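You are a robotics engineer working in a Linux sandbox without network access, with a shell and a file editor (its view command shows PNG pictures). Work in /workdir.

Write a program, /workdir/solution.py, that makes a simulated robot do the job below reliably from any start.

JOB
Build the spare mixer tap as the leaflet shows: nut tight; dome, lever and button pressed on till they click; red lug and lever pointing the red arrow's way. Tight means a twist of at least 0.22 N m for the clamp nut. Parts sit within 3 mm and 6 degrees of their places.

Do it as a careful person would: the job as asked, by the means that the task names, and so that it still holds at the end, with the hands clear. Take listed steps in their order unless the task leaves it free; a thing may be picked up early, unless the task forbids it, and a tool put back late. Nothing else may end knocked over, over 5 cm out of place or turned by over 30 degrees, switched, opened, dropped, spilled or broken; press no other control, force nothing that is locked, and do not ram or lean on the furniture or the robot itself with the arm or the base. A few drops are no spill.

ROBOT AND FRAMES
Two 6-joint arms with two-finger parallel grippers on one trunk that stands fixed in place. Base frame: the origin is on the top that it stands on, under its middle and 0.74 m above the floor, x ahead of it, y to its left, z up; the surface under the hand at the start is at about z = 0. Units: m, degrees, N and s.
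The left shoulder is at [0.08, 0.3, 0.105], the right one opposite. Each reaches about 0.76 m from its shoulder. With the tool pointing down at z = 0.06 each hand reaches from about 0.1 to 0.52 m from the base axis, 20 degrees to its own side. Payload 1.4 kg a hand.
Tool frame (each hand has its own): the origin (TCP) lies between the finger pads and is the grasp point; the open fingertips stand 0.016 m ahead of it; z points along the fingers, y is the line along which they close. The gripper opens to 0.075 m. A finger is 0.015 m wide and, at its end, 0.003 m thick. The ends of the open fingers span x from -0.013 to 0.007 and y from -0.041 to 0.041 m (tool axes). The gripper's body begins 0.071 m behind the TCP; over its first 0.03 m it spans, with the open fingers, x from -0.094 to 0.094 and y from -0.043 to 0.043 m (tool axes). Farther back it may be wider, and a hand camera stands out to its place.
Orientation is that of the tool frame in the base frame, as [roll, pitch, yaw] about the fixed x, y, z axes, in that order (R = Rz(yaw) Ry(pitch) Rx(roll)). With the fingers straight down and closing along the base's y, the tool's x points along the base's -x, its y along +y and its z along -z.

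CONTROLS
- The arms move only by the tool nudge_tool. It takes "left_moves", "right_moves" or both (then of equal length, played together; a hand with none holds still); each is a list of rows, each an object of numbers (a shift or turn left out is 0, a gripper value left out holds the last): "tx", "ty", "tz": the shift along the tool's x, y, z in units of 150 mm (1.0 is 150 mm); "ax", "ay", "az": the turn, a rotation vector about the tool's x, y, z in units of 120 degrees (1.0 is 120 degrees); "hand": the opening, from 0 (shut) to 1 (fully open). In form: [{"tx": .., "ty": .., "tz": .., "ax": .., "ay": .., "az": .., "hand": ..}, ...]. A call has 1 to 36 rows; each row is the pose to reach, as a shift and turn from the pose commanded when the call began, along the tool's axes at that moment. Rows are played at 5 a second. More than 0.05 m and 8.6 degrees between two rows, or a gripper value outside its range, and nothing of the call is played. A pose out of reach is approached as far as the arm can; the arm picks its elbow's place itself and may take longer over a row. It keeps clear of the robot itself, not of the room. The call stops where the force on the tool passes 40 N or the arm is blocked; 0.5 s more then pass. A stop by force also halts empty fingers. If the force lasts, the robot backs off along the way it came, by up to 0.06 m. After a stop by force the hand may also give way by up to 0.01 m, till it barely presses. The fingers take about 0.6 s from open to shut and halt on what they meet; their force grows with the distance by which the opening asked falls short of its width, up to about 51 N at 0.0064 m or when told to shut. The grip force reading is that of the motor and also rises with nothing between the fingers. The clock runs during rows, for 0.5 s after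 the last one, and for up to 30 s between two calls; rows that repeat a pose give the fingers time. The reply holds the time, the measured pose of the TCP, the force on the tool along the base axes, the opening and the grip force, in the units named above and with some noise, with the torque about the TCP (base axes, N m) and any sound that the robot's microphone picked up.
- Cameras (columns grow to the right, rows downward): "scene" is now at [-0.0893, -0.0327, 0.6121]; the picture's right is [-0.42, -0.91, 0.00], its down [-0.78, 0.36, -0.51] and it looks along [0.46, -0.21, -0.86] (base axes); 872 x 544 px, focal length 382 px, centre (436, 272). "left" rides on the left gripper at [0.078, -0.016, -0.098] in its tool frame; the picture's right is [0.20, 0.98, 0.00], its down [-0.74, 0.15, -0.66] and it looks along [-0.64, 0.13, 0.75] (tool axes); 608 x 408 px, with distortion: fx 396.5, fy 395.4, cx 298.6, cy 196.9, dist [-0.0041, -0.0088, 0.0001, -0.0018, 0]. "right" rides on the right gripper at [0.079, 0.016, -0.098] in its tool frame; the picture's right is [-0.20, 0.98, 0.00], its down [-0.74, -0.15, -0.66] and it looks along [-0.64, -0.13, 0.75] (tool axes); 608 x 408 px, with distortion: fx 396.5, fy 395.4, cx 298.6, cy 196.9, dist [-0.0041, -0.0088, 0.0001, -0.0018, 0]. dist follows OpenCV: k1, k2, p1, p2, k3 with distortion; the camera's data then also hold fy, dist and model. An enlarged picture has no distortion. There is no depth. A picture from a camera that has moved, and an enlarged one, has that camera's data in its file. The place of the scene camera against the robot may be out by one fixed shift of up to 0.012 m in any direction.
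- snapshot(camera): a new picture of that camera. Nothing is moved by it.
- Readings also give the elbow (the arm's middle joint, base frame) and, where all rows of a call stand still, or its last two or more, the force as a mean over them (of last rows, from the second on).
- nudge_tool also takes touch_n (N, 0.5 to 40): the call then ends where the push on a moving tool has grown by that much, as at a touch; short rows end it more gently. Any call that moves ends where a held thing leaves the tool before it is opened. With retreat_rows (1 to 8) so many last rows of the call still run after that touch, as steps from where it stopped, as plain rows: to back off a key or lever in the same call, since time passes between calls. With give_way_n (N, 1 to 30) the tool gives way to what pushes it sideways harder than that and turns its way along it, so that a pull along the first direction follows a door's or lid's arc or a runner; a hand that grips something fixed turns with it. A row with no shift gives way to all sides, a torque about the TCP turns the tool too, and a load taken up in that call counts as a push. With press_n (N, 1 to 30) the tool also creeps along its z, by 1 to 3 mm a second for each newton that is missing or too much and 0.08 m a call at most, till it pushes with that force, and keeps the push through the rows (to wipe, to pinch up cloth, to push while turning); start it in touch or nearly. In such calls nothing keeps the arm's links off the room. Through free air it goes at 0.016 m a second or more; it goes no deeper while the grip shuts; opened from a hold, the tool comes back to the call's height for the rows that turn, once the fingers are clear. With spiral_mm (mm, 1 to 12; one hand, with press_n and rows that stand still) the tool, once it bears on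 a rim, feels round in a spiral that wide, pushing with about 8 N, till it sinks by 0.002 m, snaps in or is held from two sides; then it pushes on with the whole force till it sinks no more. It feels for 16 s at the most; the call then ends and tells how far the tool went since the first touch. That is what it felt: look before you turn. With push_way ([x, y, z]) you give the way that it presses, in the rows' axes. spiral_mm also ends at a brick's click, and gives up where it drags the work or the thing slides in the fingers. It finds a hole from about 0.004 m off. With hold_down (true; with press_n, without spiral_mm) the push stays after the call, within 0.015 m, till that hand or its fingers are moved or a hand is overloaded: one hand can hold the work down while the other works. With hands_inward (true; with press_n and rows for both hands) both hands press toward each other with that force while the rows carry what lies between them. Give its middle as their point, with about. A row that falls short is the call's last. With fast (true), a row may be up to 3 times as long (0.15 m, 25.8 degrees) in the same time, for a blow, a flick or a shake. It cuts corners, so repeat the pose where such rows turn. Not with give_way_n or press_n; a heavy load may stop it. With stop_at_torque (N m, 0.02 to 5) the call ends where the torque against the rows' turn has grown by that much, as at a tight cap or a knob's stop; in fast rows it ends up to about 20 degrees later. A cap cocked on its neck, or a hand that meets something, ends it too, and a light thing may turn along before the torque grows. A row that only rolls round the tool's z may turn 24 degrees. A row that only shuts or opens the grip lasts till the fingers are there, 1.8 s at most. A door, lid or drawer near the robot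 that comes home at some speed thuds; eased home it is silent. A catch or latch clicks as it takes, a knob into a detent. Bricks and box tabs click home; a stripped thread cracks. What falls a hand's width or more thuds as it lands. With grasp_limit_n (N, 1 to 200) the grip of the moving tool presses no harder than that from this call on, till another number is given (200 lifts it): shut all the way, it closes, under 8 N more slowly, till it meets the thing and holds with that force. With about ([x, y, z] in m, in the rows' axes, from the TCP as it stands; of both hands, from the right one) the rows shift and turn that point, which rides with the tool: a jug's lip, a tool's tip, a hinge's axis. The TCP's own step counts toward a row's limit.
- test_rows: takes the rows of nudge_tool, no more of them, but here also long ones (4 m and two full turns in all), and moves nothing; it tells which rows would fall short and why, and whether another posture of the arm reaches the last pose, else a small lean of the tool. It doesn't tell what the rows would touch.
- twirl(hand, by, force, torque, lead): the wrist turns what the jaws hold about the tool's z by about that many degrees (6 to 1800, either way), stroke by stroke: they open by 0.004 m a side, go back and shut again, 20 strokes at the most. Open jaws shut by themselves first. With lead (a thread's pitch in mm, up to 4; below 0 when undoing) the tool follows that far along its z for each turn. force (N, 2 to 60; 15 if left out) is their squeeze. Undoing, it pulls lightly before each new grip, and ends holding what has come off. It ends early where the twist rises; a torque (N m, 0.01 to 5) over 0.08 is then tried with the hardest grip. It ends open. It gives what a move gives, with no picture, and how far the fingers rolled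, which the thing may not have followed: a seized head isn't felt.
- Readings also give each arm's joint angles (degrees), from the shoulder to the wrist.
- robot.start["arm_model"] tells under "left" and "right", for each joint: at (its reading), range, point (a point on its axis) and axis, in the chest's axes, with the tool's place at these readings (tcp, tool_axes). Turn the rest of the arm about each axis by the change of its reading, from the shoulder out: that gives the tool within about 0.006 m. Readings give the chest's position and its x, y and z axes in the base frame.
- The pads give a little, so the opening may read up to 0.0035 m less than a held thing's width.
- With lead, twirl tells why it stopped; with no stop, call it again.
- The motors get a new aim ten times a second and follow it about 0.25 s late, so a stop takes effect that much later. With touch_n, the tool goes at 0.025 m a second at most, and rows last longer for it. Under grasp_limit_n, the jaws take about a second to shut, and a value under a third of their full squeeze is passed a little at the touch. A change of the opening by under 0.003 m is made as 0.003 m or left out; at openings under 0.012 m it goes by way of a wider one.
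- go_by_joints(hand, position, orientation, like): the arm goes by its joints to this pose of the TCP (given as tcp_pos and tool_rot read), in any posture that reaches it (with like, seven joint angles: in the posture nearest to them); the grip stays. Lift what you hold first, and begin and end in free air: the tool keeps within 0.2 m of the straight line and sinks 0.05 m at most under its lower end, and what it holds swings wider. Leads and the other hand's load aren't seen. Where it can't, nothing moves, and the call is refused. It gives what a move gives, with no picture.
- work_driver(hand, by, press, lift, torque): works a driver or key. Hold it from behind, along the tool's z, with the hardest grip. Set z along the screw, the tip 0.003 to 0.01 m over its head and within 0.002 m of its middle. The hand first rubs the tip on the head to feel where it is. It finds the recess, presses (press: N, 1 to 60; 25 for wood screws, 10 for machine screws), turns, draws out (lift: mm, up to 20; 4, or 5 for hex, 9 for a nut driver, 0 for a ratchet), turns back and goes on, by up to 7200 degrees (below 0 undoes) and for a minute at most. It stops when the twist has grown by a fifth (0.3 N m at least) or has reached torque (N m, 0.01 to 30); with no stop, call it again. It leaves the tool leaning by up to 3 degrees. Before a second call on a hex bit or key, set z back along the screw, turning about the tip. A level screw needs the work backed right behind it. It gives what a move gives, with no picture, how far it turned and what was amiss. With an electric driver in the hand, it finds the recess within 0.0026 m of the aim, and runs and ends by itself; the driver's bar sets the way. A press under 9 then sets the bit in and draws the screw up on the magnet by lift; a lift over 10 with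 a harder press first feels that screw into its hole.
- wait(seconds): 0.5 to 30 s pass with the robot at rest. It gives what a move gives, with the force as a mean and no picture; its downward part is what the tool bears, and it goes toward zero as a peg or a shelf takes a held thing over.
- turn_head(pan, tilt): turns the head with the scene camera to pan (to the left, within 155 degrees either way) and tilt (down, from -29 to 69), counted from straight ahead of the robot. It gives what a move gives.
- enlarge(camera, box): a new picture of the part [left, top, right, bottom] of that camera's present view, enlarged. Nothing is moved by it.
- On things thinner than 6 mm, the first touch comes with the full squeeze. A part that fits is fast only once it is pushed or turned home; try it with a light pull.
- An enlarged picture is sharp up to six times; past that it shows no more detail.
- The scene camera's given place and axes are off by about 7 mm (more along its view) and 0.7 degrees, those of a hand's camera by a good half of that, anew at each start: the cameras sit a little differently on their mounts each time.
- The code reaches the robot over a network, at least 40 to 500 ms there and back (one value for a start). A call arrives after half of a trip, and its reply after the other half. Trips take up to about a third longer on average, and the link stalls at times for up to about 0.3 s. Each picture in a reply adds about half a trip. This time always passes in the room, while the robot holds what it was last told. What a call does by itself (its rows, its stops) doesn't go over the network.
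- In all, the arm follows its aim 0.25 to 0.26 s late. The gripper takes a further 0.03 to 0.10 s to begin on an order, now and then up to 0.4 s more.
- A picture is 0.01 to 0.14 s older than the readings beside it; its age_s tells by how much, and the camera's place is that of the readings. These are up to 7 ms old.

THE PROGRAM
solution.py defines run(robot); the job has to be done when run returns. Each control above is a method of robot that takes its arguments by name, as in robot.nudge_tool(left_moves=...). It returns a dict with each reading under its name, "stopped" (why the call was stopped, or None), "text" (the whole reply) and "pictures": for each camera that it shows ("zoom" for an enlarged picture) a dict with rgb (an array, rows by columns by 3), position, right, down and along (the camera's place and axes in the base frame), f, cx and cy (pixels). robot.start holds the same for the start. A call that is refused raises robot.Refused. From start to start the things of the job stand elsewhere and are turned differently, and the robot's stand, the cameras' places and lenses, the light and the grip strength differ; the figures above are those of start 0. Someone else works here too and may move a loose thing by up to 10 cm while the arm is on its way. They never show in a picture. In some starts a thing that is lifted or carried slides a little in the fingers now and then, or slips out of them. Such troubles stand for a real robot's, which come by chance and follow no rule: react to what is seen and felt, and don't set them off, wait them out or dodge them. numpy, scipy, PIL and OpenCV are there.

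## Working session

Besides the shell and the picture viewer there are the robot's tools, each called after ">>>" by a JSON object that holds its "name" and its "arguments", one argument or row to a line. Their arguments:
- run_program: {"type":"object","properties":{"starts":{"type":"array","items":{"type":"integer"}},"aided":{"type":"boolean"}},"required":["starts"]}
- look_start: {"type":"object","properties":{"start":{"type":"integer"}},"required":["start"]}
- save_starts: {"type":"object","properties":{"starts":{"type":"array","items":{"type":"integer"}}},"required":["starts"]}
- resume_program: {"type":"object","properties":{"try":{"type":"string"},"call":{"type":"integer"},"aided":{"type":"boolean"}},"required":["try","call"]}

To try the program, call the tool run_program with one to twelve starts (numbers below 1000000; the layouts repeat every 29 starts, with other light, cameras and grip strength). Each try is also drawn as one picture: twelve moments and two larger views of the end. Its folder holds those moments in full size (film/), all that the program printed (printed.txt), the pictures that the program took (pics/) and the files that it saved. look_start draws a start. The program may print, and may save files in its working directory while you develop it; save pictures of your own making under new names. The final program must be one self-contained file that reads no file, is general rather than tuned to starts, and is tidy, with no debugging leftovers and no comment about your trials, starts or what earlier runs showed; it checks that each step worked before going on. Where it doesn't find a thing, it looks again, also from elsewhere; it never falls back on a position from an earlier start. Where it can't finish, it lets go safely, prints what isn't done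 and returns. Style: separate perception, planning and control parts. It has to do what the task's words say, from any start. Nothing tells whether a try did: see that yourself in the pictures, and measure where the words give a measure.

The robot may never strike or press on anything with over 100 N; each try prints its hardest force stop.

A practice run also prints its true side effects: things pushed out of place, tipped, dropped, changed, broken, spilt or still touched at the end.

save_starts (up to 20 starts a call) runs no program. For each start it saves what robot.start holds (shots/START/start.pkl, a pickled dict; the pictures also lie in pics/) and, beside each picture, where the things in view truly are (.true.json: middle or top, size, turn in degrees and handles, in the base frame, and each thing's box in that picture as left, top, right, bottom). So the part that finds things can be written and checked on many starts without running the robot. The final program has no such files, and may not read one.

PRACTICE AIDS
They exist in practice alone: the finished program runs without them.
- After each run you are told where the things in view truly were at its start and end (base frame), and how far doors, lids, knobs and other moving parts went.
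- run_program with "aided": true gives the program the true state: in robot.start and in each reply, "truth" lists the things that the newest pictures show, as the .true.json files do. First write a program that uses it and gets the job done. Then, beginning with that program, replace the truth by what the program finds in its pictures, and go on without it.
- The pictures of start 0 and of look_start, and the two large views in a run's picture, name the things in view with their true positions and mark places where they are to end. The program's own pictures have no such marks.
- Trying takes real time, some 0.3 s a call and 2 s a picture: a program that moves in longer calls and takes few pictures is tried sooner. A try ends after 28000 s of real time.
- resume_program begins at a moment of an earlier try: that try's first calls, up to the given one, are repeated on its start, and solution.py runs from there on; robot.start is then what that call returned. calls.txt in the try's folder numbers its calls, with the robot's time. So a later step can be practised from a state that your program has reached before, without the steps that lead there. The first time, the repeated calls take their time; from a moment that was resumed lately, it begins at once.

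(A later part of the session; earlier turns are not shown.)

```bash
cd /workdir; cat src/i_survey.py
```

```text
# ======================================================================================
# PERCEPTION: keeping the room up to date
# ======================================================================================

AHEAD = (-10, 57)
LOOKS = (AHEAD, (-48, 55), (30, 55))


class Surveyor:
    """Finds the things on the mat and measures those on the tap, while the arms are parked."""

    def __init__(self, worker):
        self.worker, self.room, self.head = worker, worker.room, worker.head
        self.mat_points, self.forgotten, self.views = np.zeros((0, 2)), [], 0
        self.cells = self.odds = self.before = None

    def face_board(self):
        if self.head.angles != AHEAD:
            self.head.turn(*AHEAD)

    def lacking(self):
        """The patterns of the things whose places are not known."""
        return [pattern for pattern in PATTERNS if sum(t.shape is pattern.shape for t in self.room.things) < pattern.count]

    def lying(self):
        """The things that are neither fitted nor held."""
        return [thing for thing in self.room.things
                if not thing.fitted and all(thing is not hand.load for hand in self.worker.hands.values())]

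    def forget(self, thing):
        self.room.things.remove(thing)
        self.forgotten.append(thing)

    def chart(self, view):
        """Sorts a view into paints, leaving out the robot and what lies beyond the mat."""
        chart, hands = Chart(view), self.worker.hands.values()
        if self.room.board is None or self.head.angles not in self.head.errors:
            self.mat_points = np.vstack([self.mat_points, chart.mat_points()])
            if len(self.mat_points) < 8:
                raise Missing("the mat does not show")
            self.room.set_mat(mat_borders(self.mat_points))
        chart.hide_robot([TRUNK_FOOT] + [solid for hand in hands for solid in self.room.arm_solids(hand.side, hand.q())])
        chart.hide_beyond(self.room.mat)
        for hand in hands:
            chart.hide(fingers_at(hand.opening()), hand.tool())
            if hand.load is not None:
                chart.hide(hand.load.shape.mesh, hand.part())
        return chart

    def may_have_fallen(self, shape):
        return shape not in FIXTURES and any(thing.shape is shape for thing in self.forgotten)

    def examine(self, eye, pattern, poses, itself=None):
        """Looks closely at a place where a thing may lie; gives its pose if it does."""
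        shape, room = pattern.shape, self.room
        fallen, others = self.may_have_fallen(shape), [thing for thing in room.things if thing is not itself]
        view = eye.picture(np.vstack([apply(T, shape.skin) + (0.03 if fallen else 0.015) * way
                                      for T in poses for way in CORNERS]))
        blockers = view.fingers + [(thing.shape.mesh, inv(view.T) @ thing.T) for thing in others]
        T, fit = identify(view, pattern, poses, blockers, room.supports(itself), fallen)
        points = apply(T, shape.mesh.vertices)
        plausible = shape in FIXTURES or (
                view.inside(view.project(points)).mean() > 0.6 and points[:, 2].min() > -0.005
                and all(norm(thing.middle() - apply(T, shape.middle)) > 0.014 or thing.fitted
                        for thing in others if thing.shape not in FIXTURES))
        if fallen and shape is not SPOUT and tilt_of(T) > 3 * DEG:
            plausible &= min(fit.support, fit.coverage()[1]) > 0.6
        return T if fit.support > pattern.least and fit.count > 60 and plausible else None

    def search(self, eye, chart, pattern):
        """Yields the poses of such things that a chart shows."""
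        for (poses, _), _ in zip(chart.search(pattern), range(3 + pattern.count)):
            T = self.examine(eye, pattern, poses + self.on_supports(chart.view, pattern.shape, poses))
            if T is not None:
                yield T

    def on_supports(self, view, shape, poses):
        """The poses on top of other things that look much like these on the mat."""
        found = []
        for where, half, rounding in self.room.supports() if self.may_have_fallen(shape) else ():
            rays = [view.T[:3, 3] - apply(T, shape.middle) for T in poses]
            higher = [pose(ray * (where[2, 3] + half[2]) / ray[2]) @ T for ray, T in zip(rays, poses)]
            found += [T for T in higher
                      if distance([(where, half, rounding)], apply(T, shape.middle)[None])[0] < min(shape.top, FAR)]
        return found

    def find_board(self):
        """Finds the board for the first time; that sight of it levels the base frame."""
        for angles in LOOKS:
            for T in self.search(self.head, self.chart(self.head.turn(*angles)), BOARD_PATTERN):
                self.room.board = Thing(BOARD, T, fitted=True)
                self.room.things.append(self.room.board)
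                return self.look(angles)
        raise Missing("the board was not found")

    def check_board(self):
        """Tells whether the board stands where it stood, and if not finds where it has been pushed."""
        view, known = self.look(AHEAD), self.room.board.T

        def found_from(poses):
            T = self.examine(self.head, BOARD_PATTERN, poses, self.room.board)
            return T if T is None else min((T, T @ turn_z(math.pi)), key=lambda T: norm(offset(known, T)[3:]))

        T = found_from([known])
        if T is not None and norm(offset(known, T) * (1, 1, 1, 0, 0, 0.1)) < 0.002:
            return True
        rough, _ = locate(view, self.room.tap_mesh(), known, [0.1, 0.1, 0.002, 0.01, 0.01, 0.2], [], 0.13,
                          np.arange(-6, 7) * 0.08)
        T = found_from([rough, known])
        if T is None:
            raise Missing("the board is not where it was")
        self.room.move_board(T)
        return False

    def look(self, angles):
        """The whole view at this pan and tilt, where the camera's error is measured on the board once."""
        view = self.head.turn(*angles)
        if angles not in self.head.errors:
            self.chart(view)
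            close = self.head.picture(apply(self.room.board.T, BOARD.skin))
            seen, fit = sight_board(close, self.room.board, [], False)
            error = inv(close.told) @ (self.room.board.T @ inv(seen) if fit.support > 0.5 else close.T)
            self.head.errors[angles] = error
            view.T = self.head.camera()
        return view

    def in_view(self, chart, thing):
        points = apply(thing.T, thing.shape.skin)
        shown = chart.shows(points)
        for other in self.room.things:
            if other is not thing:
                shown &= ~other.shape.mesh.hides(apply(inv(other.T), chart.view.T[:3, 3]), apply(inv(other.T), points))
        return shown.mean() > 0.7

    def recheck(self, chart, doubted):
        """Measures anew the things whose paints do not show where they should, and those of the doubted shape."""
        for thing in self.lying():
            pattern = PATTERN_OF[thing.shape]
            if not self.room.on_tap(thing.T) and self.in_view(chart, thing) \
                    and (thing.shape is doubted or chart.match(pattern, thing.T) < 0.58):
                T = self.examine(self.head, pattern, [thing.T], thing)
                if T is None:
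                    self.forget(thing)
                else:
                    thing.T = T

    def add_found(self, eye, chart, patterns):
        for pattern in patterns:
            for T in self.search(eye, chart, pattern):
                self.room.things.append(Thing(pattern.shape, T))
                if pattern.shape not in (STAND, REST):
                    chart.hide(pattern.shape.mesh, T)
                if pattern not in self.lacking():
                    break

    def take_in(self, eye, view, doubted=None):
        """Forgets what is no longer where a view should show it, and adds what it shows of the lacking things."""
        chart = self.chart(view)
        if eye is self.head:
            self.recheck(chart, doubted)
        for thing in self.room.things:
            if thing.shape not in (STAND, REST):
                chart.hide(thing.shape.mesh, thing.T)
        self.add_found(eye, chart, self.lacking())
        self.weigh_cells(chart, eye is self.head)

    def weigh_cells(self, chart, from_afar):
        """A lacking thing is not where the mat shows bare, and likelier where something unknown shows, unless close
        looks keep failing to tell what that is."""
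        spots = self.cells + lattice((-0.009, 0, 0.009), (-0.009, 0, 0.009), 0)[:, None]
        shown, bare = (np.array([chart.shows(points, paint) for points in spots]) for paint in (None, "mat"))
        odd = (shown & ~bare).any(0) & (self.odds > 0)
        self.odds[odd] = np.where(from_afar | (self.odds[odd] == 1), 4, 0.4 * self.odds[odd])
        self.odds[bare.all(0)] = 0

    def survey(self, step=None):
        """Brings the room up to date with the scene camera; the parts for this step are found anew."""
        if self.room.board is None:
            self.find_board()
        else:
            self.check_board()
        for thing in self.lying():
            if thing.lost or (step and self.room.on_tap(thing.T) and not self.inspect(thing, step)):
                self.forget(thing)
        self.cells = self.room.mat_cells()
        self.odds = np.ones(len(self.cells))
        for old in [thing for thing in self.forgotten if step and thing.shape is step.shape][-1:]:
            self.trace_back(Thing(old.shape, old.T), step)
        for angles in LOOKS:
            self.take_in(self.head, self.look(angles), step.shape if step and angles == AHEAD else None)
            if not self.lacking():
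                break
        self.face_board()

    def remember(self, step):
        """Keeps a view of the room as it is, against which the part of this step will stand out if it falls."""
        if self.room.all(step.shape) and PATTERN_OF[step.shape] not in self.lacking():
            self.before = self.look(AHEAD)

    def trace_back(self, thing, step):
        """Looks for a lost part on the tap, then wherever the room has changed, and then where it last lay."""
        pattern = PATTERN_OF[thing.shape]
        if pattern in self.lacking() and self.inspect(thing, step, 0.6):
            self.room.things.append(thing)
        if pattern in self.lacking() and self.before is not None:
            chart = self.chart(self.look(AHEAD))
            chart.keep_changes(self.before)
            self.add_found(self.head, chart, [pattern])
        if pattern in self.lacking() and thing.T[2, 3] < 0.07:
            T = self.examine(self.head, pattern, [thing.T])
            self.room.things += [] if T is None else [Thing(thing.shape, T)]

    def search_by_hand(self, wanted):
        """Looks with the hands' cameras where the scene camera cannot, first near the last known places, for as
        long as one of the wanted shapes is lacking."""
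        for seed in self.views + np.arange(20):
            weights = self.odds * (distance(self.room.solids(), self.cells) > 0.008)
            if not any(pattern.shape in wanted for pattern in self.lacking()) or not weights.any():
                break
            for old in [thing for thing in self.forgotten if thing.shape in wanted][-2:]:
                weights *= np.where(np.linalg.norm(self.cells[:, :2] - old.middle()[:2], axis=1) < 0.13, 5, 1)
            cells, weights = self.cells[weights > 0], weights[weights > 0]
            gain, q, hand = max(((*next_search_view(self.room.space(hand.side), cells, weights, seed), hand)
                                 for hand in self.worker.hands.values() if hand.load is None), key=lambda plan: plan[0])
            if gain > 0:
                self.views += 1
                self.worker.park(but=hand)
                self.worker.travel(hand, q, FULL_OPENING)
                view = hand.picture()
                self.odds[np.linalg.norm(view.project(self.cells) - view.centre + (0, 60), axis=1) < 120] *= 0.7
                self.take_in(hand, view)
        self.worker.park()

    def inspect(self, thing, step, least=0.4):
        """Measures a part on the tap and puts its pose right; tells whether it is there at all."""
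        board, shape = self.room.board.T, step.shape
        self.face_board()
        yaw = yaw_of(inv(board) @ thing.T)
        yaw = step.yaws[np.abs(wrap(step.yaws - yaw)).argmin()] if step.keyed else yaw
        rises = np.arange(-THREAD_RUN * (shape is NUT), min(step.entry - step.home, 0.03) + 0.002, 0.004)
        homes = [shift(z=step.home + rise) @ turn_z(yaw) for rise in rises]
        if shape is SPOUT:
            homes += [homes[0] @ turn_z(aside * DEG) for aside in (-12, -9, -6, -3, 3, 6, 9, 12)]
        view = self.head.picture(np.vstack([apply(board @ T, shape.skin) + 0.012 * way
                                            for T in homes for way in CORNERS]))
        swing = {SPOUT: 0.15, CARTRIDGE: 0.06, LEVER: 0.06, GASKET: 0.02, PLATE: 0.02}.get(shape, 1e-4)
        T, fit = locate_on_tap(view, board, self.room.tap_mesh([thing]), shape, homes, swing, [])
        if fit.support > least:
            thing.T = board @ T
        return fit.support > least
```

```bash
cd /workdir; cat src/h_skills.py
```

```text
# ======================================================================================
# CONTROL: the skills from which the job is put together
# ======================================================================================

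PITCH, THREAD_RUN = 1.5 * MM, 4 * MM
TIGHT = 0.34


class Worker:
    """The head and the two hands in their room."""

    def __init__(self, robot):
        self.rig, self.room = Rig(robot), Room()
        self.head = Head(self.rig)
        self.hands = {side: Hand(self.rig, side) for side in ARM_BASES}
        self.room.arms = {side: hand.arm for side, hand in self.hands.items()}

    def space(self, hand, without=()):
        other = self.hands[other_side(hand.side)]
        if other.load is not None:
            other.load.T = other.part()
        return self.room.space(hand.side, [*without, hand.load], other.q())

    def travel(self, hand, goal, opening=None, margin=0.022):
        """Takes a hand and what it holds to these joints by a free way."""
        if np.isnan(goal).any():
            raise Trouble("a pose is out of reach")
        load = hand.load and (hand.load.shape, hand.held)
        corners = self.space(hand).path(hand.goal, goal, max(opening or 0, hand.opening()), load, margin)
        if corners is None:
            raise Trouble("there is no free way")
        hand.through(corners, pace=0.8 if load else 1.0, opening=opening)

    def park(self, but=None):
        for hand in self.hands.values():
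            if hand is not but and np.abs(hand.goal - PARKED[hand.side]).max() > 3 * DEG:
                self.travel(hand, PARKED[hand.side])

    def unfold(self):
        """Draws both hands up and back from where they begin, before anything is known of the room."""
        for hand in self.hands.values():
            hand.through([hand.goal, FOLDED, PARKED[hand.side]])

    def blockers(self, hand, view, without=()):
        """The fingers and the things that may hide something in this view."""
        back = inv(view.T)
        near = [thing for thing in self.room.things if thing not in without and thing is not hand.load
                and norm(thing.middle() - view.T[:3, 3]) < 0.25 + thing.shape.radius]
        return view.fingers + [(thing.shape.mesh, back @ thing.T) for thing in near]

    def measure_mount(self, hand):
        """Where the camera truly sits on the hand, as the fingers show against one background or another."""
        found = []
        for q in (FOLDED, PARKED[hand.side], FOLDED + (0, 0, 0, 0, 0, 1.0)):
            self.travel(hand, q)
            views = []
            for opening in (FULL_OPENING, 0.02):
                hand.fingers(opening)
                views.append((hand.picture(), hand.opening()))
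            found.append(find_mount(hand.arm.seen_mount, views))
            if found[-1][1].support > 0.48:
                break
        return max(found, key=lambda pair: pair[1].support)[0]

    def calibrate(self, hand):
        """Finds the camera's mount, and the arm's true geometry from views of the board."""
        arm, board, failures = hand.arm, self.room.board, 0
        arm.reset(self.measure_mount(hand))
        while len(arm.sightings) < 5:
            goal = next_board_view(self.space(hand), board, hand.goal, len(arm.sightings) + failures)
            self.travel(hand, goal, FULL_OPENING, margin=0.022 if len(arm.sightings) > 1 else 0.05)
            view = hand.picture()
            seen, fit = sight_board(view, board, self.blockers(hand, view, [board]), len(arm.sightings) < 2)
            if fit.support > 0.68 - 0.03 * failures and fit.count > 80:
                arm.learn(hand.q(), seen @ POST_MARK, board.T @ POST_MARK, SIGHTING_WEIGHTS)
            elif failures < 1 + len(arm.sightings):
                failures += 1
            else:
                raise Missing(f"the {hand.side} camera did not find the board")

    # ---------------------------------------------------------------- taking and setting down

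    def look_at(self, hand, thing, reach=0.012):
        """A thing's pose as it shows from close by."""
        view, shape = hand.picture(surroundings(thing.T, thing.shape, reach)), thing.shape
        other, blockers = self.hands[other_side(hand.side)], self.blockers(hand, view, [thing])
        tilt = 0.05 if shape is SPOUT or tilt_of(thing.T) > 2 * DEG else 0.006
        yaw = {CARTRIDGE: 0.4, LEVER: 0.12, SPOUT: 0.05, GASKET: 0.04, PLATE: 0.04}.get(shape, 1e-4)
        spread = [reach / 2, reach / 2, 0.002, tilt, tilt, yaw]
        if other.load is thing or (shape is not SPOUT and tilt_of(thing.T) > 10 * DEG):
            spread = [0.004] * 3 + [0.1] * 3
            blockers.append((fingers_at(other.opening()), inv(view.T) @ other.tool()))
        T, fit = best_front(view, PATTERN_OF[shape], [thing.T], spread, blockers, reach)
        if fit.support < 0.55 and not thing.fitted:
            T, fit = shake(view, shape, T, fit, blockers, reach)
        if fit.support < 0.45:
            thing.lost = not thing.fitted
            raise Missing(f"the {shape.name} is not where it was")
        return PATTERN_OF[shape].nearest(T, thing.T)

    def close_on(self, hand, at, width, squeeze):
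        """Moves the open fingers in from behind to the tool pose at, and shuts them on something that wide."""
        hand.line(at @ shift(z=-0.7 * BACK_OFF), raised(at, 0.003), pace=0.6, hold=1)
        hand.settle(0.9 * MM, 3 * MM, tries=2)
        balls = hand_ball_centres(at, opened(width))
        touches = min(balls[:, 2].min(), distance(self.room.board.solids()[:1], balls).min()) < 0.003
        hand.line(at, hold=1, push=hand.pressing(-1.5 * touches * UP, apply(at, FINGERTIP)))
        if not touches:
            hand.settle(1.2 * MM, 1.2 * MM, tries=2)
        before = hand.tool()
        if not -0.0045 < hand.fingers(0.0, squeeze) - width < 0.003:
            self.back_off(hand, width)
            raise Trouble("the fingers did not close on the part")
        return before

    def back_off(self, hand, width):
        """Takes the strain off the arm, opens the fingers and draws them back."""
        hand.line(hand.tool())
        hand.fingers(opened(width))
        hand.line(hand.tool() @ shift(z=-BACK_OFF), pace=0.6)

    def grasp(self, hand, thing, grip, width, squeeze):
        """Looks at a thing and closes on it, unless it turns out to lie otherwise than planned; tells if it did."""
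        expected = thing.T
        self.travel(hand, hand.arm.joints(thing.T @ grip @ shift(z=-BACK_OFF)), opened(width))
        thing.T = self.look_at(hand, thing)
        at = thing.T @ grip
        if norm(offset(expected, thing.T)[3:]) > 15 * DEG or hand.arm.margin(hand.arm.joints(at)) < 0:
            return False
        hand.held = inv(self.close_on(hand, at, width, squeeze)) @ thing.T
        hand.held[1, 3] = inv(grip)[1, 3]
        hand.load, hand.width = thing, hand.opening()
        return True

    def take(self, hand, thing, carry, squeeze):
        """Picks a thing up as planned; tells if it could."""
        if not self.grasp(hand, thing, carry.grip, carry.width, squeeze):
            return False
        hand.line(raised(thing.T @ carry.grip, self.room.lift(thing)), pace=0.4, hold=1)
        return True

    def let_go(self, hand):
        thing, hand.load = hand.load, None
        thing.T = hand.part()
        self.back_off(hand, hand.opening())

    def check_hold(self, hand):
        """Measures how the held thing lies in the fingers."""
        view = hand.picture(surroundings(hand.part(), hand.load.shape, 0.012))
        held, fit = locate_held(Sight(view, inv(hand.arm.mount), hand.opening()), hand.load.shape, hand.held, 0.006)
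        return held if fit.support > 0.45 else hand.held

    def hand_over(self, giver, step, fines):
        """Passes what a hand holds to the other one, in a grasp that suits the step; returns that hand."""
        taker, thing = self.hands[other_side(giver.side)], giver.load
        meeting = Meeting(self.room, thing, step, taker.side, fines)
        for _ in range(3):
            giver.held = self.check_hold(giver)
            cost, T, k = meeting.plan(inv(giver.held), giver.opening())
            if not np.isfinite(cost):
                break
            self.park(but=giver)
            self.travel(giver, giver.arm.joints(T @ inv(giver.held)))
            thing.T = giver.part()
            if self.grasp(taker, thing, step.grasps.T[k], step.grasps.width[k], step.squeeze):
                self.let_go(giver)
                self.park(but=taker)
                return taker
            giver.held = giver.held @ pose(rotation=(inv(giver.part()) @ thing.T)[:3, :3])
        raise Awkward(f"the {step.shape.name} cannot be handed over")

    def set_down(self, hand, spot):
        """Puts the held thing on the mat at this pose."""
        self.travel(hand, hand.arm.joints(raised(spot, 0.025) @ inv(hand.held)))
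        held = self.check_hold(hand)
        if hand.arm.margin(hand.arm.joints(spot @ inv(held))) > 0:
            hand.held = held
        self.lower(hand, hand.landing(spot, 0.0))
        self.bear_down(hand, hand.landing(spot, 0.0), 3.0)
        self.let_go(hand)

    def withdraw(self, hand):
        """Gets a hand out of close quarters after a mishap, with what it still holds."""
        hand.line(hand.tool(), pace=0.5)
        if hand.load is not None:
            hand.load.T = hand.part()
            rise = self.room.lift(hand.load) if self.room.on_tap(hand.load.T) else 0.05 - hand.load.T[2, 3]
            goals = [raised(hand.tool(), rise * share) for share in (1, 0.7, 0.4) if rise > 0]
        elif self.space(hand).gaps(hand.q(), opened(hand.opening())).min() < 0.012:
            hand.fingers(opened(hand.opening()))
            goals = [hand.tool() @ shift(z=-BACK_OFF * share) for share in (1, 0.7, 0.4)]
        else:
            goals = []
        for goal in goals:
            if hand.arm.margin(hand.arm.joints(goal)) > -1 * DEG:
                return hand.line(goal, pace=0.3)

    # ---------------------------------------------------------------- fitting

    def post_witness(self, hand, height):
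        """Brings the other hand to where its camera sees this one's work at that height on the tap."""
        witness, eye = self.hands[other_side(hand.side)], self.head if hand.load.shape is SPOUT else hand
        q = witness_view(self.space(witness), witness.goal, self.room.space(hand.side, [hand.load]), hand.q(),
                         apply(self.room.board.T, (0, 0, height)), eye.camera()[:3, 3])
        if q is not None:
            self.travel(witness, q, FULL_OPENING, margin=0.03)
        return [] if q is None else [witness]

    def look_at_fit(self, hand, height, reach, witnesses=()):
        """Measures the held part against the tap; returns the board's pose as it shows from here, or None."""
        tool, shape = hand.tool(), hand.load.shape

        def around(size):
            return np.vstack([apply(tool @ hand.held, (0, 0, min(shape.top, 0.04) / 2)) + size * CORNERS,
                              apply(self.room.board.T, (0, 0, height - 0.02)) + size * CORNERS])

        own = around(0.05 if shape in (GASKET, PLATE) else 0.03 + reach)
        views = [self.head.picture(np.vstack([own, apply(tool @ hand.held, shape.skin)])) if shape is SPOUT
                 else hand.picture(own)] + [witness.picture(around(0.045)) for witness in witnesses]
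        board, held = locate_fit(views, self.room.board.T, self.room.tap_mesh(), height, shape, tool, hand.held,
                                 hand.opening(), reach)
        if held is not None:
            hand.held = held
        return board if held is not None else None

    def hover(self, hand, step, witnessed):
        """Brings the held part exactly over its place; returns the part's pose at home."""
        board, yaw, found, witnesses = self.room.board.T, None, 0, []
        for look in range(7):
            costs = fitting_costs(self.room.space(hand.side, [hand.load]), step, self.room.board.T,
                                  inv(hand.held)[None], np.array([hand.opening()]), 1 * DEG)[0]
            if not np.isfinite(costs.min()):
                raise Awkward(f"the {step.shape.name} cannot be fitted as it is held")
            if yaw is None or costs[yaw] > costs.min() + 4:
                yaw, found, witnesses = costs.argmin(), 0, []
                above = shift(z=step.entry + HOVER) @ turn_z(step.yaws[yaw])
                q = hand.arm.joints(np.array([raised(board, more) @ above @ inv(hand.held) for more in (0.012, 0.006, 0)]))
                self.park(but=hand)
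                self.travel(hand, q[np.argmax(hand.arm.margin(q) >= min(2 * DEG, hand.arm.margin(q).max()))])
            if witnessed and found == 1:
                witnesses = self.post_witness(hand, step.entry)
            seen = self.look_at_fit(hand, step.entry, (0.003 if found else 0.005) * (1 + look // 3), witnesses)
            if seen is None:
                seen = self.look_at_fit(hand, step.entry, 0.012, witnesses)
            if seen is None:
                raise Missing(f"the {step.shape.name} and the tap do not show together")
            board, found = seen, found + 1
            miss = offset(hand.part(), board @ above)
            if found > 1 and norm(miss[:2]) < (0.6 + 0.2 * found) * MM and norm(miss[3:]) < (0.6 + 0.2 * found) * DEG:
                return board @ shift(z=step.home) @ turn_z(step.yaws[yaw])
            if hand.arm.margin(hand.arm.joints(board @ above @ inv(hand.held))) > 0:
                hand.line(board @ above @ inv(hand.held), pace=0.5, hold=1)
                hand.settle(0.6 * MM, 3 * MM, point=hand.held[:3, 3], tries=2)
        raise Trouble(f"the {step.shape.name} could not be lined up")

    @staticmethod
    def lower(hand, T):
        """Lowers the held part toward the pose T; tells by how much it stays above it."""
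        hand.line(T @ inv(hand.held), pace=0.25, hold=1)
        return hand.part()[2, 3] - T[2, 3]

    @staticmethod
    def bear_down(hand, T, force):
        """Pushes the held part straight down from where it sticks above the pose T; tells by how much it stays
        above T."""
        at = raised(T, max(0.0, hand.part()[2, 3] - T[2, 3]))
        hand.line(at @ inv(hand.held), pace=0.25, hold=1, push=hand.pressing(-force * UP, at[:3, 3]))
        return hand.part()[2, 3] - T[2, 3]

    @staticmethod
    def feel_round(hand, T, turns_, rock, swing):
        """Moves the part, as it is pushed down, in a spiral round the pose T, rocking it and swinging it about
        its axis, till it sinks; tells if it did."""
        at = raised(T, hand.part()[2, 3] - T[2, 3])
        for turn in range(turns_):
            poses = [moved(at, np.r_[0.2 * MM * a * np.array([math.cos(a), math.sin(a), 0]), min(1, a / 9) * np.array(
                [rock * math.cos(1.4 * a), rock * math.sin(1.4 * a), swing * math.sin(0.75 * a)])])
                     for a in np.linspace(turn, turn + 1, 25) * 2 * math.pi]
            hand.follow(hand.arm.joints(np.array(poses) @ inv(hand.held)), hand.push, rows=8 + 3 * turn)
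            if hand.part()[2, 3] < at[2, 3] - 0.002:
                return True
        return False

    def slide_on(self, hand, step, home):
        """Leads the held part over each narrow place down to its home, and gives that as it was felt; where the
        part jams it is lifted off again."""
        def felt():
            return pose(np.r_[hand.part()[:2, 3], home[2, 3]], home[:3, :3])

        sleeve, last = step.shape is SPOUT, hand.landing(home, home[2, 3])[2, 3] - home[2, 3]
        swing = step.keyed * (2.5 if step.shape.radius > 0.1 else 6) * DEG
        self.lower(hand, raised(home, step.entry + 0.003 - step.home))
        hand.settle(0.5 * MM, 3 * MM, point=hand.held[:3, 3], tries=2)
        for height in (*step.stages, step.home):
            rise, allowed = max(height - step.home, last), 0.004 if step.crown or height > step.home else 0.0028
            lag, forces = self.lower(hand, raised(home, rise)), [2.5, 5.5]
            guided = hand.part()[2, 3] - home[2, 3] < step.entry - step.home - 0.006
            if sleeve and guided:
                home = felt()
            while lag > allowed and forces:
                before, lag = lag, self.bear_down(hand, raised(home, rise), forces[0])
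                if lag > max(allowed, before - 0.0015):
                    if self.feel_round(hand, home, 3 if guided or sleeve else 5, 1.5 * DEG * sleeve, swing):
                        home = felt()
                    else:
                        forces.pop(0)
                    lag = hand.part()[2, 3] - home[2, 3] - rise
            if lag > allowed:
                self.lower(hand, raised(home, step.entry + HOVER - step.home))
                raise Trouble(f"the {step.shape.name} did not slide on")
        self.bear_down(hand, raised(home, last), 2.5)
        return home

    def press(self, hand, point, clicks):
        """Presses down at a point, harder and harder, till it clicks or the fingers slide; tells if it clicked."""
        self.park(but=hand)
        at = hand.tool()
        for force in PRESS_FORCES:
            push = hand.pressing(-force * UP, point)
            asked = hand.command(hand.goal, push)
            if self.rig.clicks > clicks or hand.tool()[2, 3] < at[2, 3] - 0.011 \
                    or joint_margin(asked) < -1.5 * DEG or lag_of(hand.goal, asked) > MOST_LAG:
                break
            try:
                hand.follow(hand.goal[None], push, pace=0.35, hold=1)
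            except Stopped:
                break
        hand.line(hand.tool(), pace=0.5)
        return self.rig.clicks > clicks

    def press_on_top(self, thing, step):
        """Presses a part that sits on the tap with the fingertips; tells if it clicked."""
        self.park()
        (cost, at), hand = min(((plan_press(self.space(hand, [thing]), thing.T, step), hand)
                                for hand in self.hands.values()), key=lambda plan: plan[0][0])
        if not np.isfinite(cost):
            raise Trouble(f"the {step.shape.name} cannot be reached from above")
        self.travel(hand, hand.arm.joints(raised(at, 0.025)), 0.03)
        at = self.look_at(hand, thing, 0.004) @ inv(thing.T) @ at
        hand.line(raised(at, 0.005), pace=0.4, hold=1, opening=step.crown[1] * MM)
        hand.settle(0.6 * MM, 2 * MM)
        hand.line(at, pace=0.15, hold=1, push=hand.pressing(-3 * UP, apply(at, FINGERTIP)))
        clicked = self.press(hand, apply(at, FINGERTIP), self.rig.clicks)
        hand.line(raised(at, 0.025), pace=0.5)
        return clicked

    # ---------------------------------------------------------------- turning

    def tighten(self, nut, step):
        """Runs the nut down stroke by stroke and draws it tight."""
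        (grasp, span), hand = max(((plan_stroke(self.space(hand, [nut]), nut.T, step.grasps), hand)
                                   for hand in self.hands.values()), key=lambda plan: plan[0][1])
        if span < 30 * DEG:
            raise Trouble("the nut cannot be turned")
        grip, width = step.grasps.T[grasp], step.grasps.width[grasp]
        self.park(but=hand)
        self.travel(hand, hand.arm.joints(nut.T @ grip @ shift(z=-BACK_OFF)), opened(width))
        T = self.look_at(hand, nut, 0.004)
        T = pose(T[:3, 3], nut.T[:3, :3])
        self.close_on(hand, T @ grip, width, step.squeeze)
        angles = np.linspace(0, span - 6 * DEG, 30)
        for _ in range(math.ceil(1700 * DEG / angles[-1])):
            sink = np.minimum(angles * PITCH / (2 * math.pi), max(0.0, T[2, 3] - step.home + 0.005))
            arc = hand.arm.joints(np.array([raised(T, -dz) @ turn_z(-a) @ grip for a, dz in zip(angles, sink)]))
            try:
                hand.follow(arc, hand.pressing(-3 * UP, T[:3, 3]), stop_at_torque=0.2)
            except Stopped:
                if self.draw_tight(hand, T[:3, 3]):
                    self.back_off(hand, width)
                    return
            T = raised(T, -sink[np.abs(arc - hand.q()).sum(1).argmin()])
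            hand.fingers(width + 0.012)
            back = hand.arm.joints(np.array([T @ turn_z(-a) @ grip for a in angles]))
            hand.follow(back[np.abs(back - hand.q()).sum(1).argmin()::-1], hold=1)
            hand.fingers(0.0, step.squeeze)
        self.back_off(hand, width)
        raise Trouble("the nut did not get tight")

    @staticmethod
    def draw_tight(hand, axis):
        """With the hardest grip turns slowly on about an upright axis; tells whether the twist got high enough."""
        hand.fingers(0.0, 60)
        start, best = hand.tool(), 0.0
        for angle in np.arange(3, 40, 2) * DEG:
            ahead = pose(axis) @ turn_z(-angle) @ pose(-axis) @ start
            if hand.arm.margin(hand.arm.joints(ahead)) < 0 or best > TIGHT or (angle > 12 * DEG and best < 0.12):
                break
            hand.line(ahead, pace=0.2, hold=2)
            best = max(best, min(hand.reading("moment")[2], -(hand.miss()[5] + 0.7 * DEG) * JOINT_STIFFNESS[5]))
        return best > TIGHT

    def swivel(self, spout, step, yaw):
        """Leads the spout round by its pipe toward a yaw, as far as one grasp can take it; tells if it arrived."""
        grasps = step.grasps
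        plans = [(*plan_swivel(self.space(hand, [spout]), arc, grasps.T, grasps.width, grasps.cost / 3), hand, arc)
                 for arc in list(swivel_arcs(self.room, spout, yaw))[:1] for hand in self.hands.values()]
        merit, grasp, count, hand, arc = max(plans, key=lambda plan: plan[0], default=(-np.inf,) + (None,) * 4)
        if not np.isfinite(merit):
            raise Trouble("the spout cannot be swivelled")
        grip, width = grasps.T[grasp], grasps.width[grasp]
        self.park(but=hand)
        self.travel(hand, hand.arm.joints(arc[0] @ grip @ shift(z=-BACK_OFF)), opened(width))
        self.close_on(hand, arc[0] @ grip, width, 15)
        hand.line(*(arc[1:count] @ grip), pace=0.5, hold=1)
        hand.settle(1.0 * MM, 5 * MM, tries=2)
        spout.T = arc[count - 1]
        self.back_off(hand, width)
        return count == len(arc)
```

```bash
cd /workdir; sed -n 1,420p src/f_planning.py
```

```text
# ======================================================================================
# PLANNING: the room and the free paths through it
# ======================================================================================

FAR = 0.05
TRUNK_FOOT = disc(58, 0, 70)
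ROBOT_SOLIDS = [TRUNK_FOOT, rod((0, 50), (-130, 560), 30), disc(110, 520, 700, x=-110)]
ARM_FOOT = [disc(55, -105, 40), block(-38, 38, -102, 102, -105, -95)]
BARRED = [TRUNK_FOOT, rod((-15, 50), (-170, 560), 39)] + [
    solid for base in ARM_BASES.values() for solid in placed([block(-37, 37, -112, 112, -105, -42)], base)]
SCENE_EYE = np.array([-0.09, -0.02, 0.61])
FOLDED = np.array([0, -30, 15, 70, 0, 0]) * DEG
PARKED = {"left": np.array([20, -40, 14, 15, 0, 0]) * DEG, "right": np.array([-20, -40, 14, 15, 0, 0]) * DEG}
FINGERTIP_BALLS = np.r_[(BALL_FINGER != 0) & (HAND_BALLS[:, 2] > -0.01), np.zeros(len(LINK_BALLS), bool)]


def other_side(side):
    return "left" if side == "right" else "right"


def distance(solids, points, radii=0.0):
    """Gap between each ball and the nearest solid, FAR at the most."""
    flat = points.reshape(-1, 3).astype(np.float32)
    reach = FAR + np.max(radii)
    gaps = np.full(len(flat), reach, np.float32)
    if not len(flat):
        return gaps.reshape(points.shape[:-1])
    columns, low, high = flat.T.copy(), flat.min(0), flat.max(0)
    for T, half, rounding in solids:
        middle, size = T[:3, 3], np.abs(T[:3, :3]) @ half + reach
        if (middle + size < low).any() or (middle - size > high).any():
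            continue
        near = np.flatnonzero(np.abs(columns[2] - middle[2]) < size[2])
        for axis in (1, 0):
            near = near[np.abs(columns[axis, near] - middle[axis]) < size[axis]]
        x, y, z = (np.abs((flat[near] - middle) @ T[:3, :3]) - (half - (rounding, rounding, 0))).T
        side = np.hypot(np.maximum(x, 0), np.maximum(y, 0)) + np.minimum(np.maximum(x, y), 0) - rounding
        gap = np.hypot(np.maximum(side, 0), np.maximum(z, 0)) + np.minimum(np.maximum(side, z), 0)
        gaps[near] = np.minimum(gaps[near], gap)
    return np.minimum(gaps.reshape(points.shape[:-1]) - radii, FAR)


def barred_gaps(side, q, opening):
    """Gap of each ball to where the robot's controller, which goes by its readings, does not let it come: near
    the trunk, the arms' feet and the arm's own upper link."""
    (T, points, _), centres, hand = forward(q), ball_centres(q, opening), slice(len(HAND_BALLS))
    centres[..., CAMERA_BALLS, :] = carried(T, np.array([(75, 19 if side == "right" else -19, -133)]) * MM)
    gaps = distance(BARRED, apply(ARM_BASES[side], centres), BALL_RADII)
    way, reach = np.diff(points[..., :2, :], axis=-2) / UPPER_ARM, centres[..., hand, :] - points[..., :1, :]
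    aside = reach - way * np.clip((reach * way).sum(-1, keepdims=True), 0, UPPER_ARM)
    gaps[..., hand] = np.minimum(gaps[..., hand], np.linalg.norm(aside, axis=-1) - BALL_RADII[hand] - 0.05)
    return gaps


class Thing:
    """A shape at a pose; fitted once it is part of the tap, lost when it has been missed there."""

    def __init__(self, shape, T, fitted=False):
        self.shape, self.T, self.fitted, self.lost = shape, T, fitted, False

    def solids(self):
        return placed(self.shape.solids, self.T)

    def middle(self):
        return apply(self.T, self.shape.middle)


class Room:
    """What is known to stand on the table, the mat's borders and what lies beyond them, and the arms."""

    def __init__(self):
        self.things, self.walls, self.arms = [], [], {}
        self.board = self.mat = None

    def set_mat(self, borders):
        """A wall stands along the mat's far side, and other people's things lie beyond its ends."""
        self.mat, widths = borders, -borders[:, 2] - np.roll(borders[:, 2], 2)
        far = np.argmin(widths + 0.01 * borders[:, 2])
        self.walls = [solid for k, room, height in ((far, 0, 900), ((far + 1) % 4, 150, 180), (far - 1, 150, 180))
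                      for solid in placed([block(room, room + 300, -1200, 1200, 0, height)],
                                          turn_z(math.atan2(borders[k, 1], borders[k, 0])) @ shift(x=-borders[k, 2]))]

    def mat_cells(self):
        """Points all over the mat that are within reach and not under a thing."""
        cells = lattice(np.arange(-0.1, 0.8, 0.025), np.arange(-0.9, 0.9, 0.025), 0.006)
        reach = np.min([np.linalg.norm(cells - arm.base[:3, 3], axis=1) for arm in self.arms.values()], axis=0)
        return cells[(cells[:, :2] @ self.mat[:, :2].T + self.mat[:, 2] < -0.02).all(1) & (reach < 0.66)
                     & (distance(self.solids() + self.arm_feet(), cells) > 0.008)]

    def arm_feet(self):
        return [solid for arm in self.arms.values() for solid in placed(ARM_FOOT, arm.base)]

    def all(self, shape, fitted=False):
        return [thing for thing in self.things if thing.shape is shape and thing.fitted == fitted]

    def solids(self, without=(), fitted=True):
        return ROBOT_SOLIDS + self.walls + [solid for thing in self.things if thing not in without
                                            and (fitted or not thing.fitted) for solid in thing.solids()]

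    def supports(self, but=None):
        """The flat solids on which a part may lie."""
        counts = {BOARD: 1, STAND: 1, REST: 3, GASKET: 1, PLATE: 1}
        return [solid for thing in self.things if thing is not but for solid in thing.solids()[:counts.get(thing.shape, 0)]]

    def arm_solids(self, side, q):
        chosen = np.r_[0, np.flatnonzero(BALL_FINGER < 0)[0], np.flatnonzero(BALL_RADII > 0.02)]
        balls = zip(self.arms[side].balls(q, FULL_OPENING)[chosen], np.maximum(BALL_RADII[chosen], 0.04))
        return [(pose(centre), np.full(3, r), r) for centre, r in balls] + placed(ARM_FOOT, self.arms[side].base)

    def space(self, side, without=(), other=None):
        """The free space of one arm, with the other one parked or at the given joints."""
        idle = other_side(side)
        others = self.arm_solids(idle, PARKED[idle] if other is None else other)
        return Space(self.arms[side], self.solids(without) + others, self.solids(without, fitted=False) + others)

    def tap_mesh(self, without=()):
        """The board with all that is fitted on it, in the board's frame."""
        return sum((thing.shape.mesh.at(inv(self.board.T) @ thing.T) for thing in self.things
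                    if thing.fitted and thing is not self.board and thing not in without), BOARD.mesh)

    def seat(self, thing, height):
        """Notes a part as fitted at that height on the tap; the spout hangs a little in its bearing."""
        yaw = yaw_of(inv(self.board.T) @ thing.T) if thing.shape is SPOUT else 0.0
        thing.T = self.board.T @ shift(z=height) @ turn_z(yaw) @ turn_y(1.1 * DEG * (thing.shape is SPOUT))
        thing.fitted = True

    def move_board(self, T):
        change = T @ inv(self.board.T)
        for thing in self.things:
            if thing.fitted:
                thing.T = change @ thing.T

    def on_tap(self, T):
        return norm(T[:2, 3] - self.board.T[:2, 3]) < 0.012 and T[2, 3] > 0.03 and tilt_of(T) < 25 * DEG

    def lift(self, thing):
        """How far a thing has to be raised straight up before it is free."""
        if self.on_tap(thing.T):
            top = max(other.T[2, 3] + other.shape.top for other in self.things
                      if other.fitted and other.shape is not SPOUT)
            return max(0.01, top + 0.008 - thing.T[2, 3])
        return 0.08 if thing.shape is SPOUT and tilt_of(thing.T) < 8 * DEG else 0.025


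def apart(a, b):
    """Lengths of the moves from each of some sets of joints to each of some others."""
    return np.linalg.norm((np.array(a)[:, None] - np.array(b)) * (1.3, 1.3, 1, 0.7, 0.7, 0.5), axis=2)


def joined(corners):
    """A dense path of joints through these corner points."""
    return np.vstack([np.linspace(a, b, 25) for a, b in zip(corners, corners[1:])])


def passable(a, b, free):
    q = np.linspace(a, b, 3 + int(np.abs(a - b).max() / 0.02))
    return free(q).all()


def grow_together(start, goal, free):
    """Grows a tree of free moves from each end till they meet; gives the way through them, or None."""
    chance, trees, count = np.random.default_rng(0), ([[start]], [[goal]]), 24
    for round_ in range(50):
        own, other = trees[round_ % 2], trees[1 - round_ % 2]
        tips = np.array([chain[-1] for chain in own])
        share = np.clip(chance.uniform(-0.5, 1.5, (count, 1)), 0, 1)
        aims = np.where(chance.random((count, 1)) < 0.6, start + share * (goal - start), chance.choice(tips, count))
        aims += min(0.6, 0.2 + 0.03 * round_) * (chance.normal(size=(count, 6)) * (0.6, 1, 1, 0.8, 0.5, 0.7)
                                                 - (0, 0.6, 0.2, 0.2, 0, 0))
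        nearest = apart(aims, tips).argmin(1)
        steps = aims - tips[nearest]
        steps /= np.maximum(1, np.abs(steps).max(1, keepdims=True) / 0.4)
        ways = tips[nearest, None] + np.linspace(0.05, 1, 20)[:, None] * steps[:, None]
        passed = np.cumprod(free(ways.reshape(-1, 6)).reshape(count, -1), axis=1).sum(1)
        grown = [own[k] + [way[n - 1 if n == len(way) else 2 * n // 3]] for k, way, n in zip(nearest, ways, passed) if n > 3]
        own += grown
        if grown:
            lengths = apart([chain[-1] for chain in grown], [chain[-1] for chain in other])
            for k in chance.permutation(len(grown))[:6]:
                way = grown[k] + other[lengths[k].argmin()][::-1]
                if passable(grown[k][-1], way[len(grown[k])], free):
                    return way[::-1] if round_ % 2 else way
    return None


def shortened(corners, free):
    """The same way with its detours cut off."""
    for _ in range(3):
        if len(corners) == 2:
            break
        points = [a + share * (b - a) for a, b in zip(corners, corners[1:]) for share in (0, 0.5)] + [corners[-1]]
        corners, k = [points[0]], 0
        while k < len(points) - 1:
            k = next((n for n in range(len(points) - 1, k + 2 - k % 2, -1) if passable(points[k], points[n], free)),
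                     k + 2 - k % 2)
            corners.append(points[k])
    return corners


class Space:
    """Collision tests for one arm."""

    def __init__(self, arm, solids, loose):
        self.arm, self.loose = arm, loose
        self.solids = solids + placed([block(-38, 38, -102, 102, -105, -98)], arm.base)
        self.column = placed([disc(46, -105, 50)], arm.base)

    def gaps(self, q, opening):
        """Gap of each ball of hand and links to the room, the table and the robot itself."""
        centres, hand = self.arm.balls(q, opening), slice(len(HAND_BALLS))
        gaps = np.min([distance(self.solids, centres, BALL_RADII), centres[..., 2] - BALL_RADII,
                       barred_gaps(self.arm.side, q, opening)], axis=0)
        gaps[..., hand] = np.minimum(gaps[..., hand], distance(self.column, centres[..., hand, :], BALL_RADII[hand]))
        return gaps

    def load_gap(self, T, shape, solids=None):
        """Least gap of a shape at these poses."""
        return distance((self.solids if solids is None else solids) + self.column, carried(T, shape.skin)).min(-1)

    def crowding(self, q, opening):
        """Cost of standing at these joints: nothing in free air, infinite in collision."""
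        gaps = self.gaps(q, opening)
        cost = (np.clip(1 - gaps / np.where(FINGERTIP_BALLS, 0.005, 0.014), 0, 1) ** 2 *
                np.where(FINGERTIP_BALLS, 0.25, 1.5)).sum(-1)
        return np.where((gaps > np.where(FINGERTIP_BALLS, -0.0012, 0.002)).all(-1), cost, np.inf)

    def sight_gap(self, q, point, eye=SCENE_EYE):
        """How near the arm, save for its fingertips, comes to the line from an eye to a point."""
        centres, way = self.arm.balls(q, 0.03)[..., ~FINGERTIP_BALLS, :] - point, unit(eye - point)[..., None, :]
        along = np.maximum((centres * way).sum(-1, keepdims=True), 0)
        return (np.linalg.norm(centres - along * way, axis=-1) - BALL_RADII[~FINGERTIP_BALLS]).min(-1)

    def clearance(self, q, opening, load):
        gap = self.gaps(q, opening).min(-1)
        if load is not None:
            shape, held = load
            T = self.arm.tool(q) @ held
            gap = np.minimum(gap, np.minimum(self.load_gap(T, shape), carried(T, shape.skin)[..., 2].min(-1)))
        return gap

    def path(self, start, goal, opening, load=None, margin=0.022):
        """Corner points of a free way between two sets of joints, or None."""
        ends = np.array([start, goal])
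        end_gaps, end_points = self.clearance(ends, opening, load), self.arm.tool(ends)[:, :3, 3]
        least = min(0, self.arm.margin(ends).min()) - 1e-6

        def free(q):
            away = np.linalg.norm(self.arm.tool(q)[:, None, :3, 3] - end_points, axis=2)
            needed = np.minimum(margin, (0.7 * np.maximum(end_gaps, 0) + np.minimum(end_gaps, 0) + 0.2 * away).min(1))
            return (self.clearance(q, opening, load) >= needed - 0.0005) & (self.arm.margin(q) >= least)

        corners = [start, goal] if passable(start, goal, free) else grow_together(start, goal, free)
        if corners is None:
            return self.path(start, goal, opening, load, margin / 2) if margin > 0.008 else None
        return shortened(corners, free)

    def posture_cost(self, stations, least=2 * DEG):
        """Cost of tool poses that follow each other: stations are (stack of poses, openings or None)."""
        joints = [self.arm.joints(T) for T, _ in stations]
        margin = np.min([self.arm.margin(q) for q in joints], axis=0)
        cost = np.where(margin > least, 3 * np.clip(1 - margin / (10 * DEG), 0, 1) ** 2, np.inf)
        cost += 0.3 * np.nan_to_num(joints[0][..., 5] / 2) ** 2
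        for q, (_, opening) in zip(joints, stations):
            if opening is not None:
                alive = np.isfinite(cost)
                cost[alive] += self.crowding(q[alive], np.broadcast_to(opening, cost.shape)[alive]) / 2
        return cost


def viewpoints(space, mark, near, far, margin, seed, leans=(-0.3, 0.8)):
    """Sets of joints, in free air, at which the hand's camera sees a point from a distance in that range."""
    arm, chance, count = space.arm, np.random.default_rng(seed), 6000
    toward = mark - arm.base[:3, 3]
    R = (turns(2, math.atan2(toward[1], toward[0]) + chance.uniform(-1.3, 1.3, count))
         @ turns(1, -chance.uniform(*leans, count)) @ np.diag([-1.0, 1, -1]) @ turns(2, chance.normal(0, 0.3, count)))
    rays = unit(np.c_[chance.uniform(-0.3, 0.3, count), chance.uniform(-0.35, 0.0, count), np.ones(count)])
    T = np.tile(np.eye(4), (count, 1, 1))
    T[:, :3, :3] = R
    T[:, :3, 3] = mark - np.einsum("nij,nj->ni", R, apply(arm.mount, rays * chance.uniform(near, far, (count, 1))))
    q = arm.joints(T)
    q = q[arm.margin(q) > 4 * DEG][:600]
    heights = arm.balls(q, FULL_OPENING)[..., 2] - BALL_RADII
    return q[(space.gaps(q, FULL_OPENING).min(1) > margin) & (heights.min(1) > 0.075)]


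def behind_fingers(arm, q, points):
    """For each set of joints, which of the points the open fingers hide from the hand's camera."""
    local = carried(np.linalg.inv(arm.tool(q)), points)
    return fingers_at(FULL_OPENING).hides(arm.mount[:3, 3], local.reshape(-1, 3)).reshape(len(q), -1)


def witness_view(space, start, working, q_working, point, eye):
    """Joints from which the idle arm's camera sees a point of the tap past the working arm, and across the line
    from another eye; None if there are none."""
    q = np.vstack([viewpoints(space, point, 0.22, 0.5, 0.035, seed) for seed in range(2)])
    if not len(q):
        return None
    eyes = (space.arm.tool(q) @ space.arm.mount)[:, :3, 3]
    ways, far = unit(eyes - point), np.linalg.norm(eyes - point, axis=1)
    rays = point + np.linspace(0.04, 0.3, 14)[:, None, None] * ways
    gap = np.minimum(working.sight_gap(q_working, point, eyes), distance(working.solids[:-1], rays[:9]).min(0))
    hidden = behind_fingers(space.arm, q, point + 0.01 * UP + np.vstack([0.018 * CORNERS, 0.035 * CORNERS]))
    cost = (8 * hidden.mean(1) + 6 * np.clip(1 - gap / 0.025, 0, 2) + 5 * (ways @ unit(eye - point)) ** 2 + 3 * far
            + 2 * ways[:, 2] ** 2 + 0.4 * np.abs(q - start).max(1) + 3 * (space.sight_gap(q, point) < 0.04))
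    return q[cost.argmin()]


def next_search_view(space, cells, weights, seed):
    """Joints from which the hand's camera sees most of these weighted points, and the worth of that view. A slanting
    look is worth little, as the mat glares in it."""
    arm, chance, best = space.arm, np.random.default_rng(seed), (0.0, None)
    odds = weights / (0.1 + np.linalg.norm(cells - arm.base[:3, 3], axis=1)) ** 3
    q = np.vstack([viewpoints(space, cells[k], 0.2, 0.42, 0.02, seed + k, (-0.8, 0.5))[:25]
                   for k in chance.choice(len(cells), 8, p=odds / odds.sum())])
    for joints, camera in zip(q, arm.tool(q) @ arm.mount):
        seen = apply(inv(camera), cells)
        x, y = seen[:, :2].T / np.maximum(seen[:, 2], 1e-3)
        shown = np.flatnonzero((np.abs(x) < 0.6) & (y > -0.36) & (y < 0.05) & (np.linalg.norm(seen, axis=1) < 0.55))
        ways = camera[:3, 3] - cells[shown]
        rays = cells[shown] + 0.004 * UP + np.linspace(0, 0.75, 12)[:, None, None] * ways
        worth = weights[shown] * np.clip((unit(ways)[:, 2] - 0.5) / 0.35, 0.05, 1)
        gain = worth[distance(space.solids + space.column, rays).min(0) > 0.003].sum() if len(shown) else 0.0
        best = max(best, (gain, joints), key=lambda entry: entry[0])
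    return best


def next_board_view(space, board, start, seed):
    """Joints from which a view of the board tells most about the arm, for little travel."""
    arm, mark = space.arm, (board.T @ POST_MARK)[:3, 3]
    q = viewpoints(space, mark, 0.17, 0.3, 0.045 if len(arm.sightings) < 2 else 0.025, seed)
    if not len(q):
        raise Trouble("the board cannot be seen from anywhere")
    rim = apply(board.T, BOARD.skin[np.abs(BOARD.skin[:, 2] - DECK * MM) < 1e-4])
    seen = carried(np.linalg.inv(arm.tool(q) @ arm.mount), rim)
    share = (np.abs(seen[..., :2]) < seen[..., 2:] * (0.72, 0.48)).all(-1).mean(1)
    known = arm.sensitivity(np.array([s[0] for s in arm.sightings]).reshape(-1, 6), mark).reshape(-1, len(arm.x))
    J = arm.sensitivity(q, mark)
    gain = np.linalg.slogdet(np.eye(len(arm.x)) + known.T @ known + J.transpose(0, 2, 1) @ J)[1]
    return q[np.argmax(gain - 0.8 * np.abs(q - start).max(1) + 12 * np.minimum(share, 0.75))]


# ======================================================================================
# PLANNING: the leaflet's steps, and the grasps with which each part gets home
# ======================================================================================

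BACK_OFF = 0.045
HOVER = 0.007
PRESS_FORCES = (9, 14, 18, 22, 26, 30, 34)
MOST_LAG = 0.11
LEANS = np.arange(-30, 46, 5) * DEG
HEADINGS, ACROSS = np.arange(0, 360, 10) * DEG, (90 * DEG, 270 * DEG)


def opened(width):
    return np.minimum(width + 0.016, FULL_OPENING)


def pinch(heading, lean, lowest, level, behind=0.0):
    """Tool pose whose fingers reach down to the height lowest and cross the part's axis at the height level,
    or as far behind it as given (millimetres)."""
    tip = lowest + 5.7 * abs(math.sin(lean))
    ahead = (level - tip) * math.tan(lean) - behind
    return turn_z(heading) @ shift(ahead * MM, 0, tip * MM) @ tool_axes(0, lean) @ pose(-FINGERTIP)


def lean_cost(lean):
    return ((lean - 12 * DEG) / (25 * DEG)) ** 2 * 0.7


class Grasps:
    """Tool poses in a part's frame, from rows of (pose, width in millimetres, cost, family, fit for fitting).

    Grasps of one family differ only by the part's own symmetry.
    """

    def __init__(self, shape, rows):
        T, width, cost, family, fits = (np.array(column) for column in zip(*rows))
        width, keep = width * MM, np.ones(len(T), bool)
        for opening, back, least in ((width + 0.002, 0, -0.0007), (opened(width), 0, 0.002),
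                                     (opened(width), BACK_OFF / 2, 0.002), (opened(width), BACK_OFF, 0.002)):
            gaps = distance(shape.solids, hand_ball_centres(T @ shift(z=-back), opening), HAND_BALLS[:, 3])
            keep &= (gaps > np.where(BALL_FINGER != 0, least, 0.006)).all(1)
        self.T, self.width, self.cost, self.fits = T[keep], width[keep], cost[keep], fits[keep]
        self.family = np.unique(family[keep], return_inverse=True)[1]
        self.first = np.unique(self.family, return_index=True)[1]


def round_grasps(width, depths, level, symmetric=True, fits=True):
    """Grasps from all sides that reach down to the first depth, or to the second at least where a far leaning hand
    would touch the mat."""
    rows = []
    for i, lean in enumerate(np.arange(-40, 56, 5) * DEG):
        heights = hand_ball_centres(pinch(0, lean, depths[0], level), 0.05)[:, 2] - HAND_BALLS[:, 3]
        rise = max(0.0, 3 - heights[~FINGERTIP_BALLS[:len(heights)]].min() / MM)
        if depths[0] + rise <= depths[1]:
            rows += [(pinch(heading, lean, depths[0] + rise, max(level, depths[0] + rise + 5)), width,
                      lean_cost(lean) + 0.3 * rise, 100 * i + (0 if symmetric else k), fits)
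                     for k, heading in enumerate(HEADINGS)]
    return rows


def plate_grasps(width, depths):
    """Grasps across a long plate near its hole, from (lowest, cost) pairs."""
    choices = [(lean, behind, *depth) for lean in LEANS for behind in (-20, 0, 20, 35) for depth in depths]
    return [(pinch(heading, lean, lowest, 6, behind), width, lean_cost(lean) + abs(behind) / 40 + cost, k, True)
            for k, (lean, behind, lowest, cost) in enumerate(choices) for heading in ACROSS]


def cartridge_grasps():
    """The cartridge is fitted by its stem; round its body it can only be moved."""
    return round_grasps(28, (3, 20), 15, symmetric=False, fits=False) + [
        (pinch(k * 90 * DEG, lean, 35.5, 46), 7.0 if k % 2 else 10.2, lean_cost(lean) + 0.3 * (1 - k % 2),
         100 * i + 50 + k, True) for i, lean in enumerate(LEANS) for k in range(4)]


def spout_grasps():
    """Grasps round the pipe, from stations of (x, z, slope, width, depth short of the pads' middle, cost); away from
    the point of balance, or with the fingertips alone, the spout may droop in the fingers."""
```

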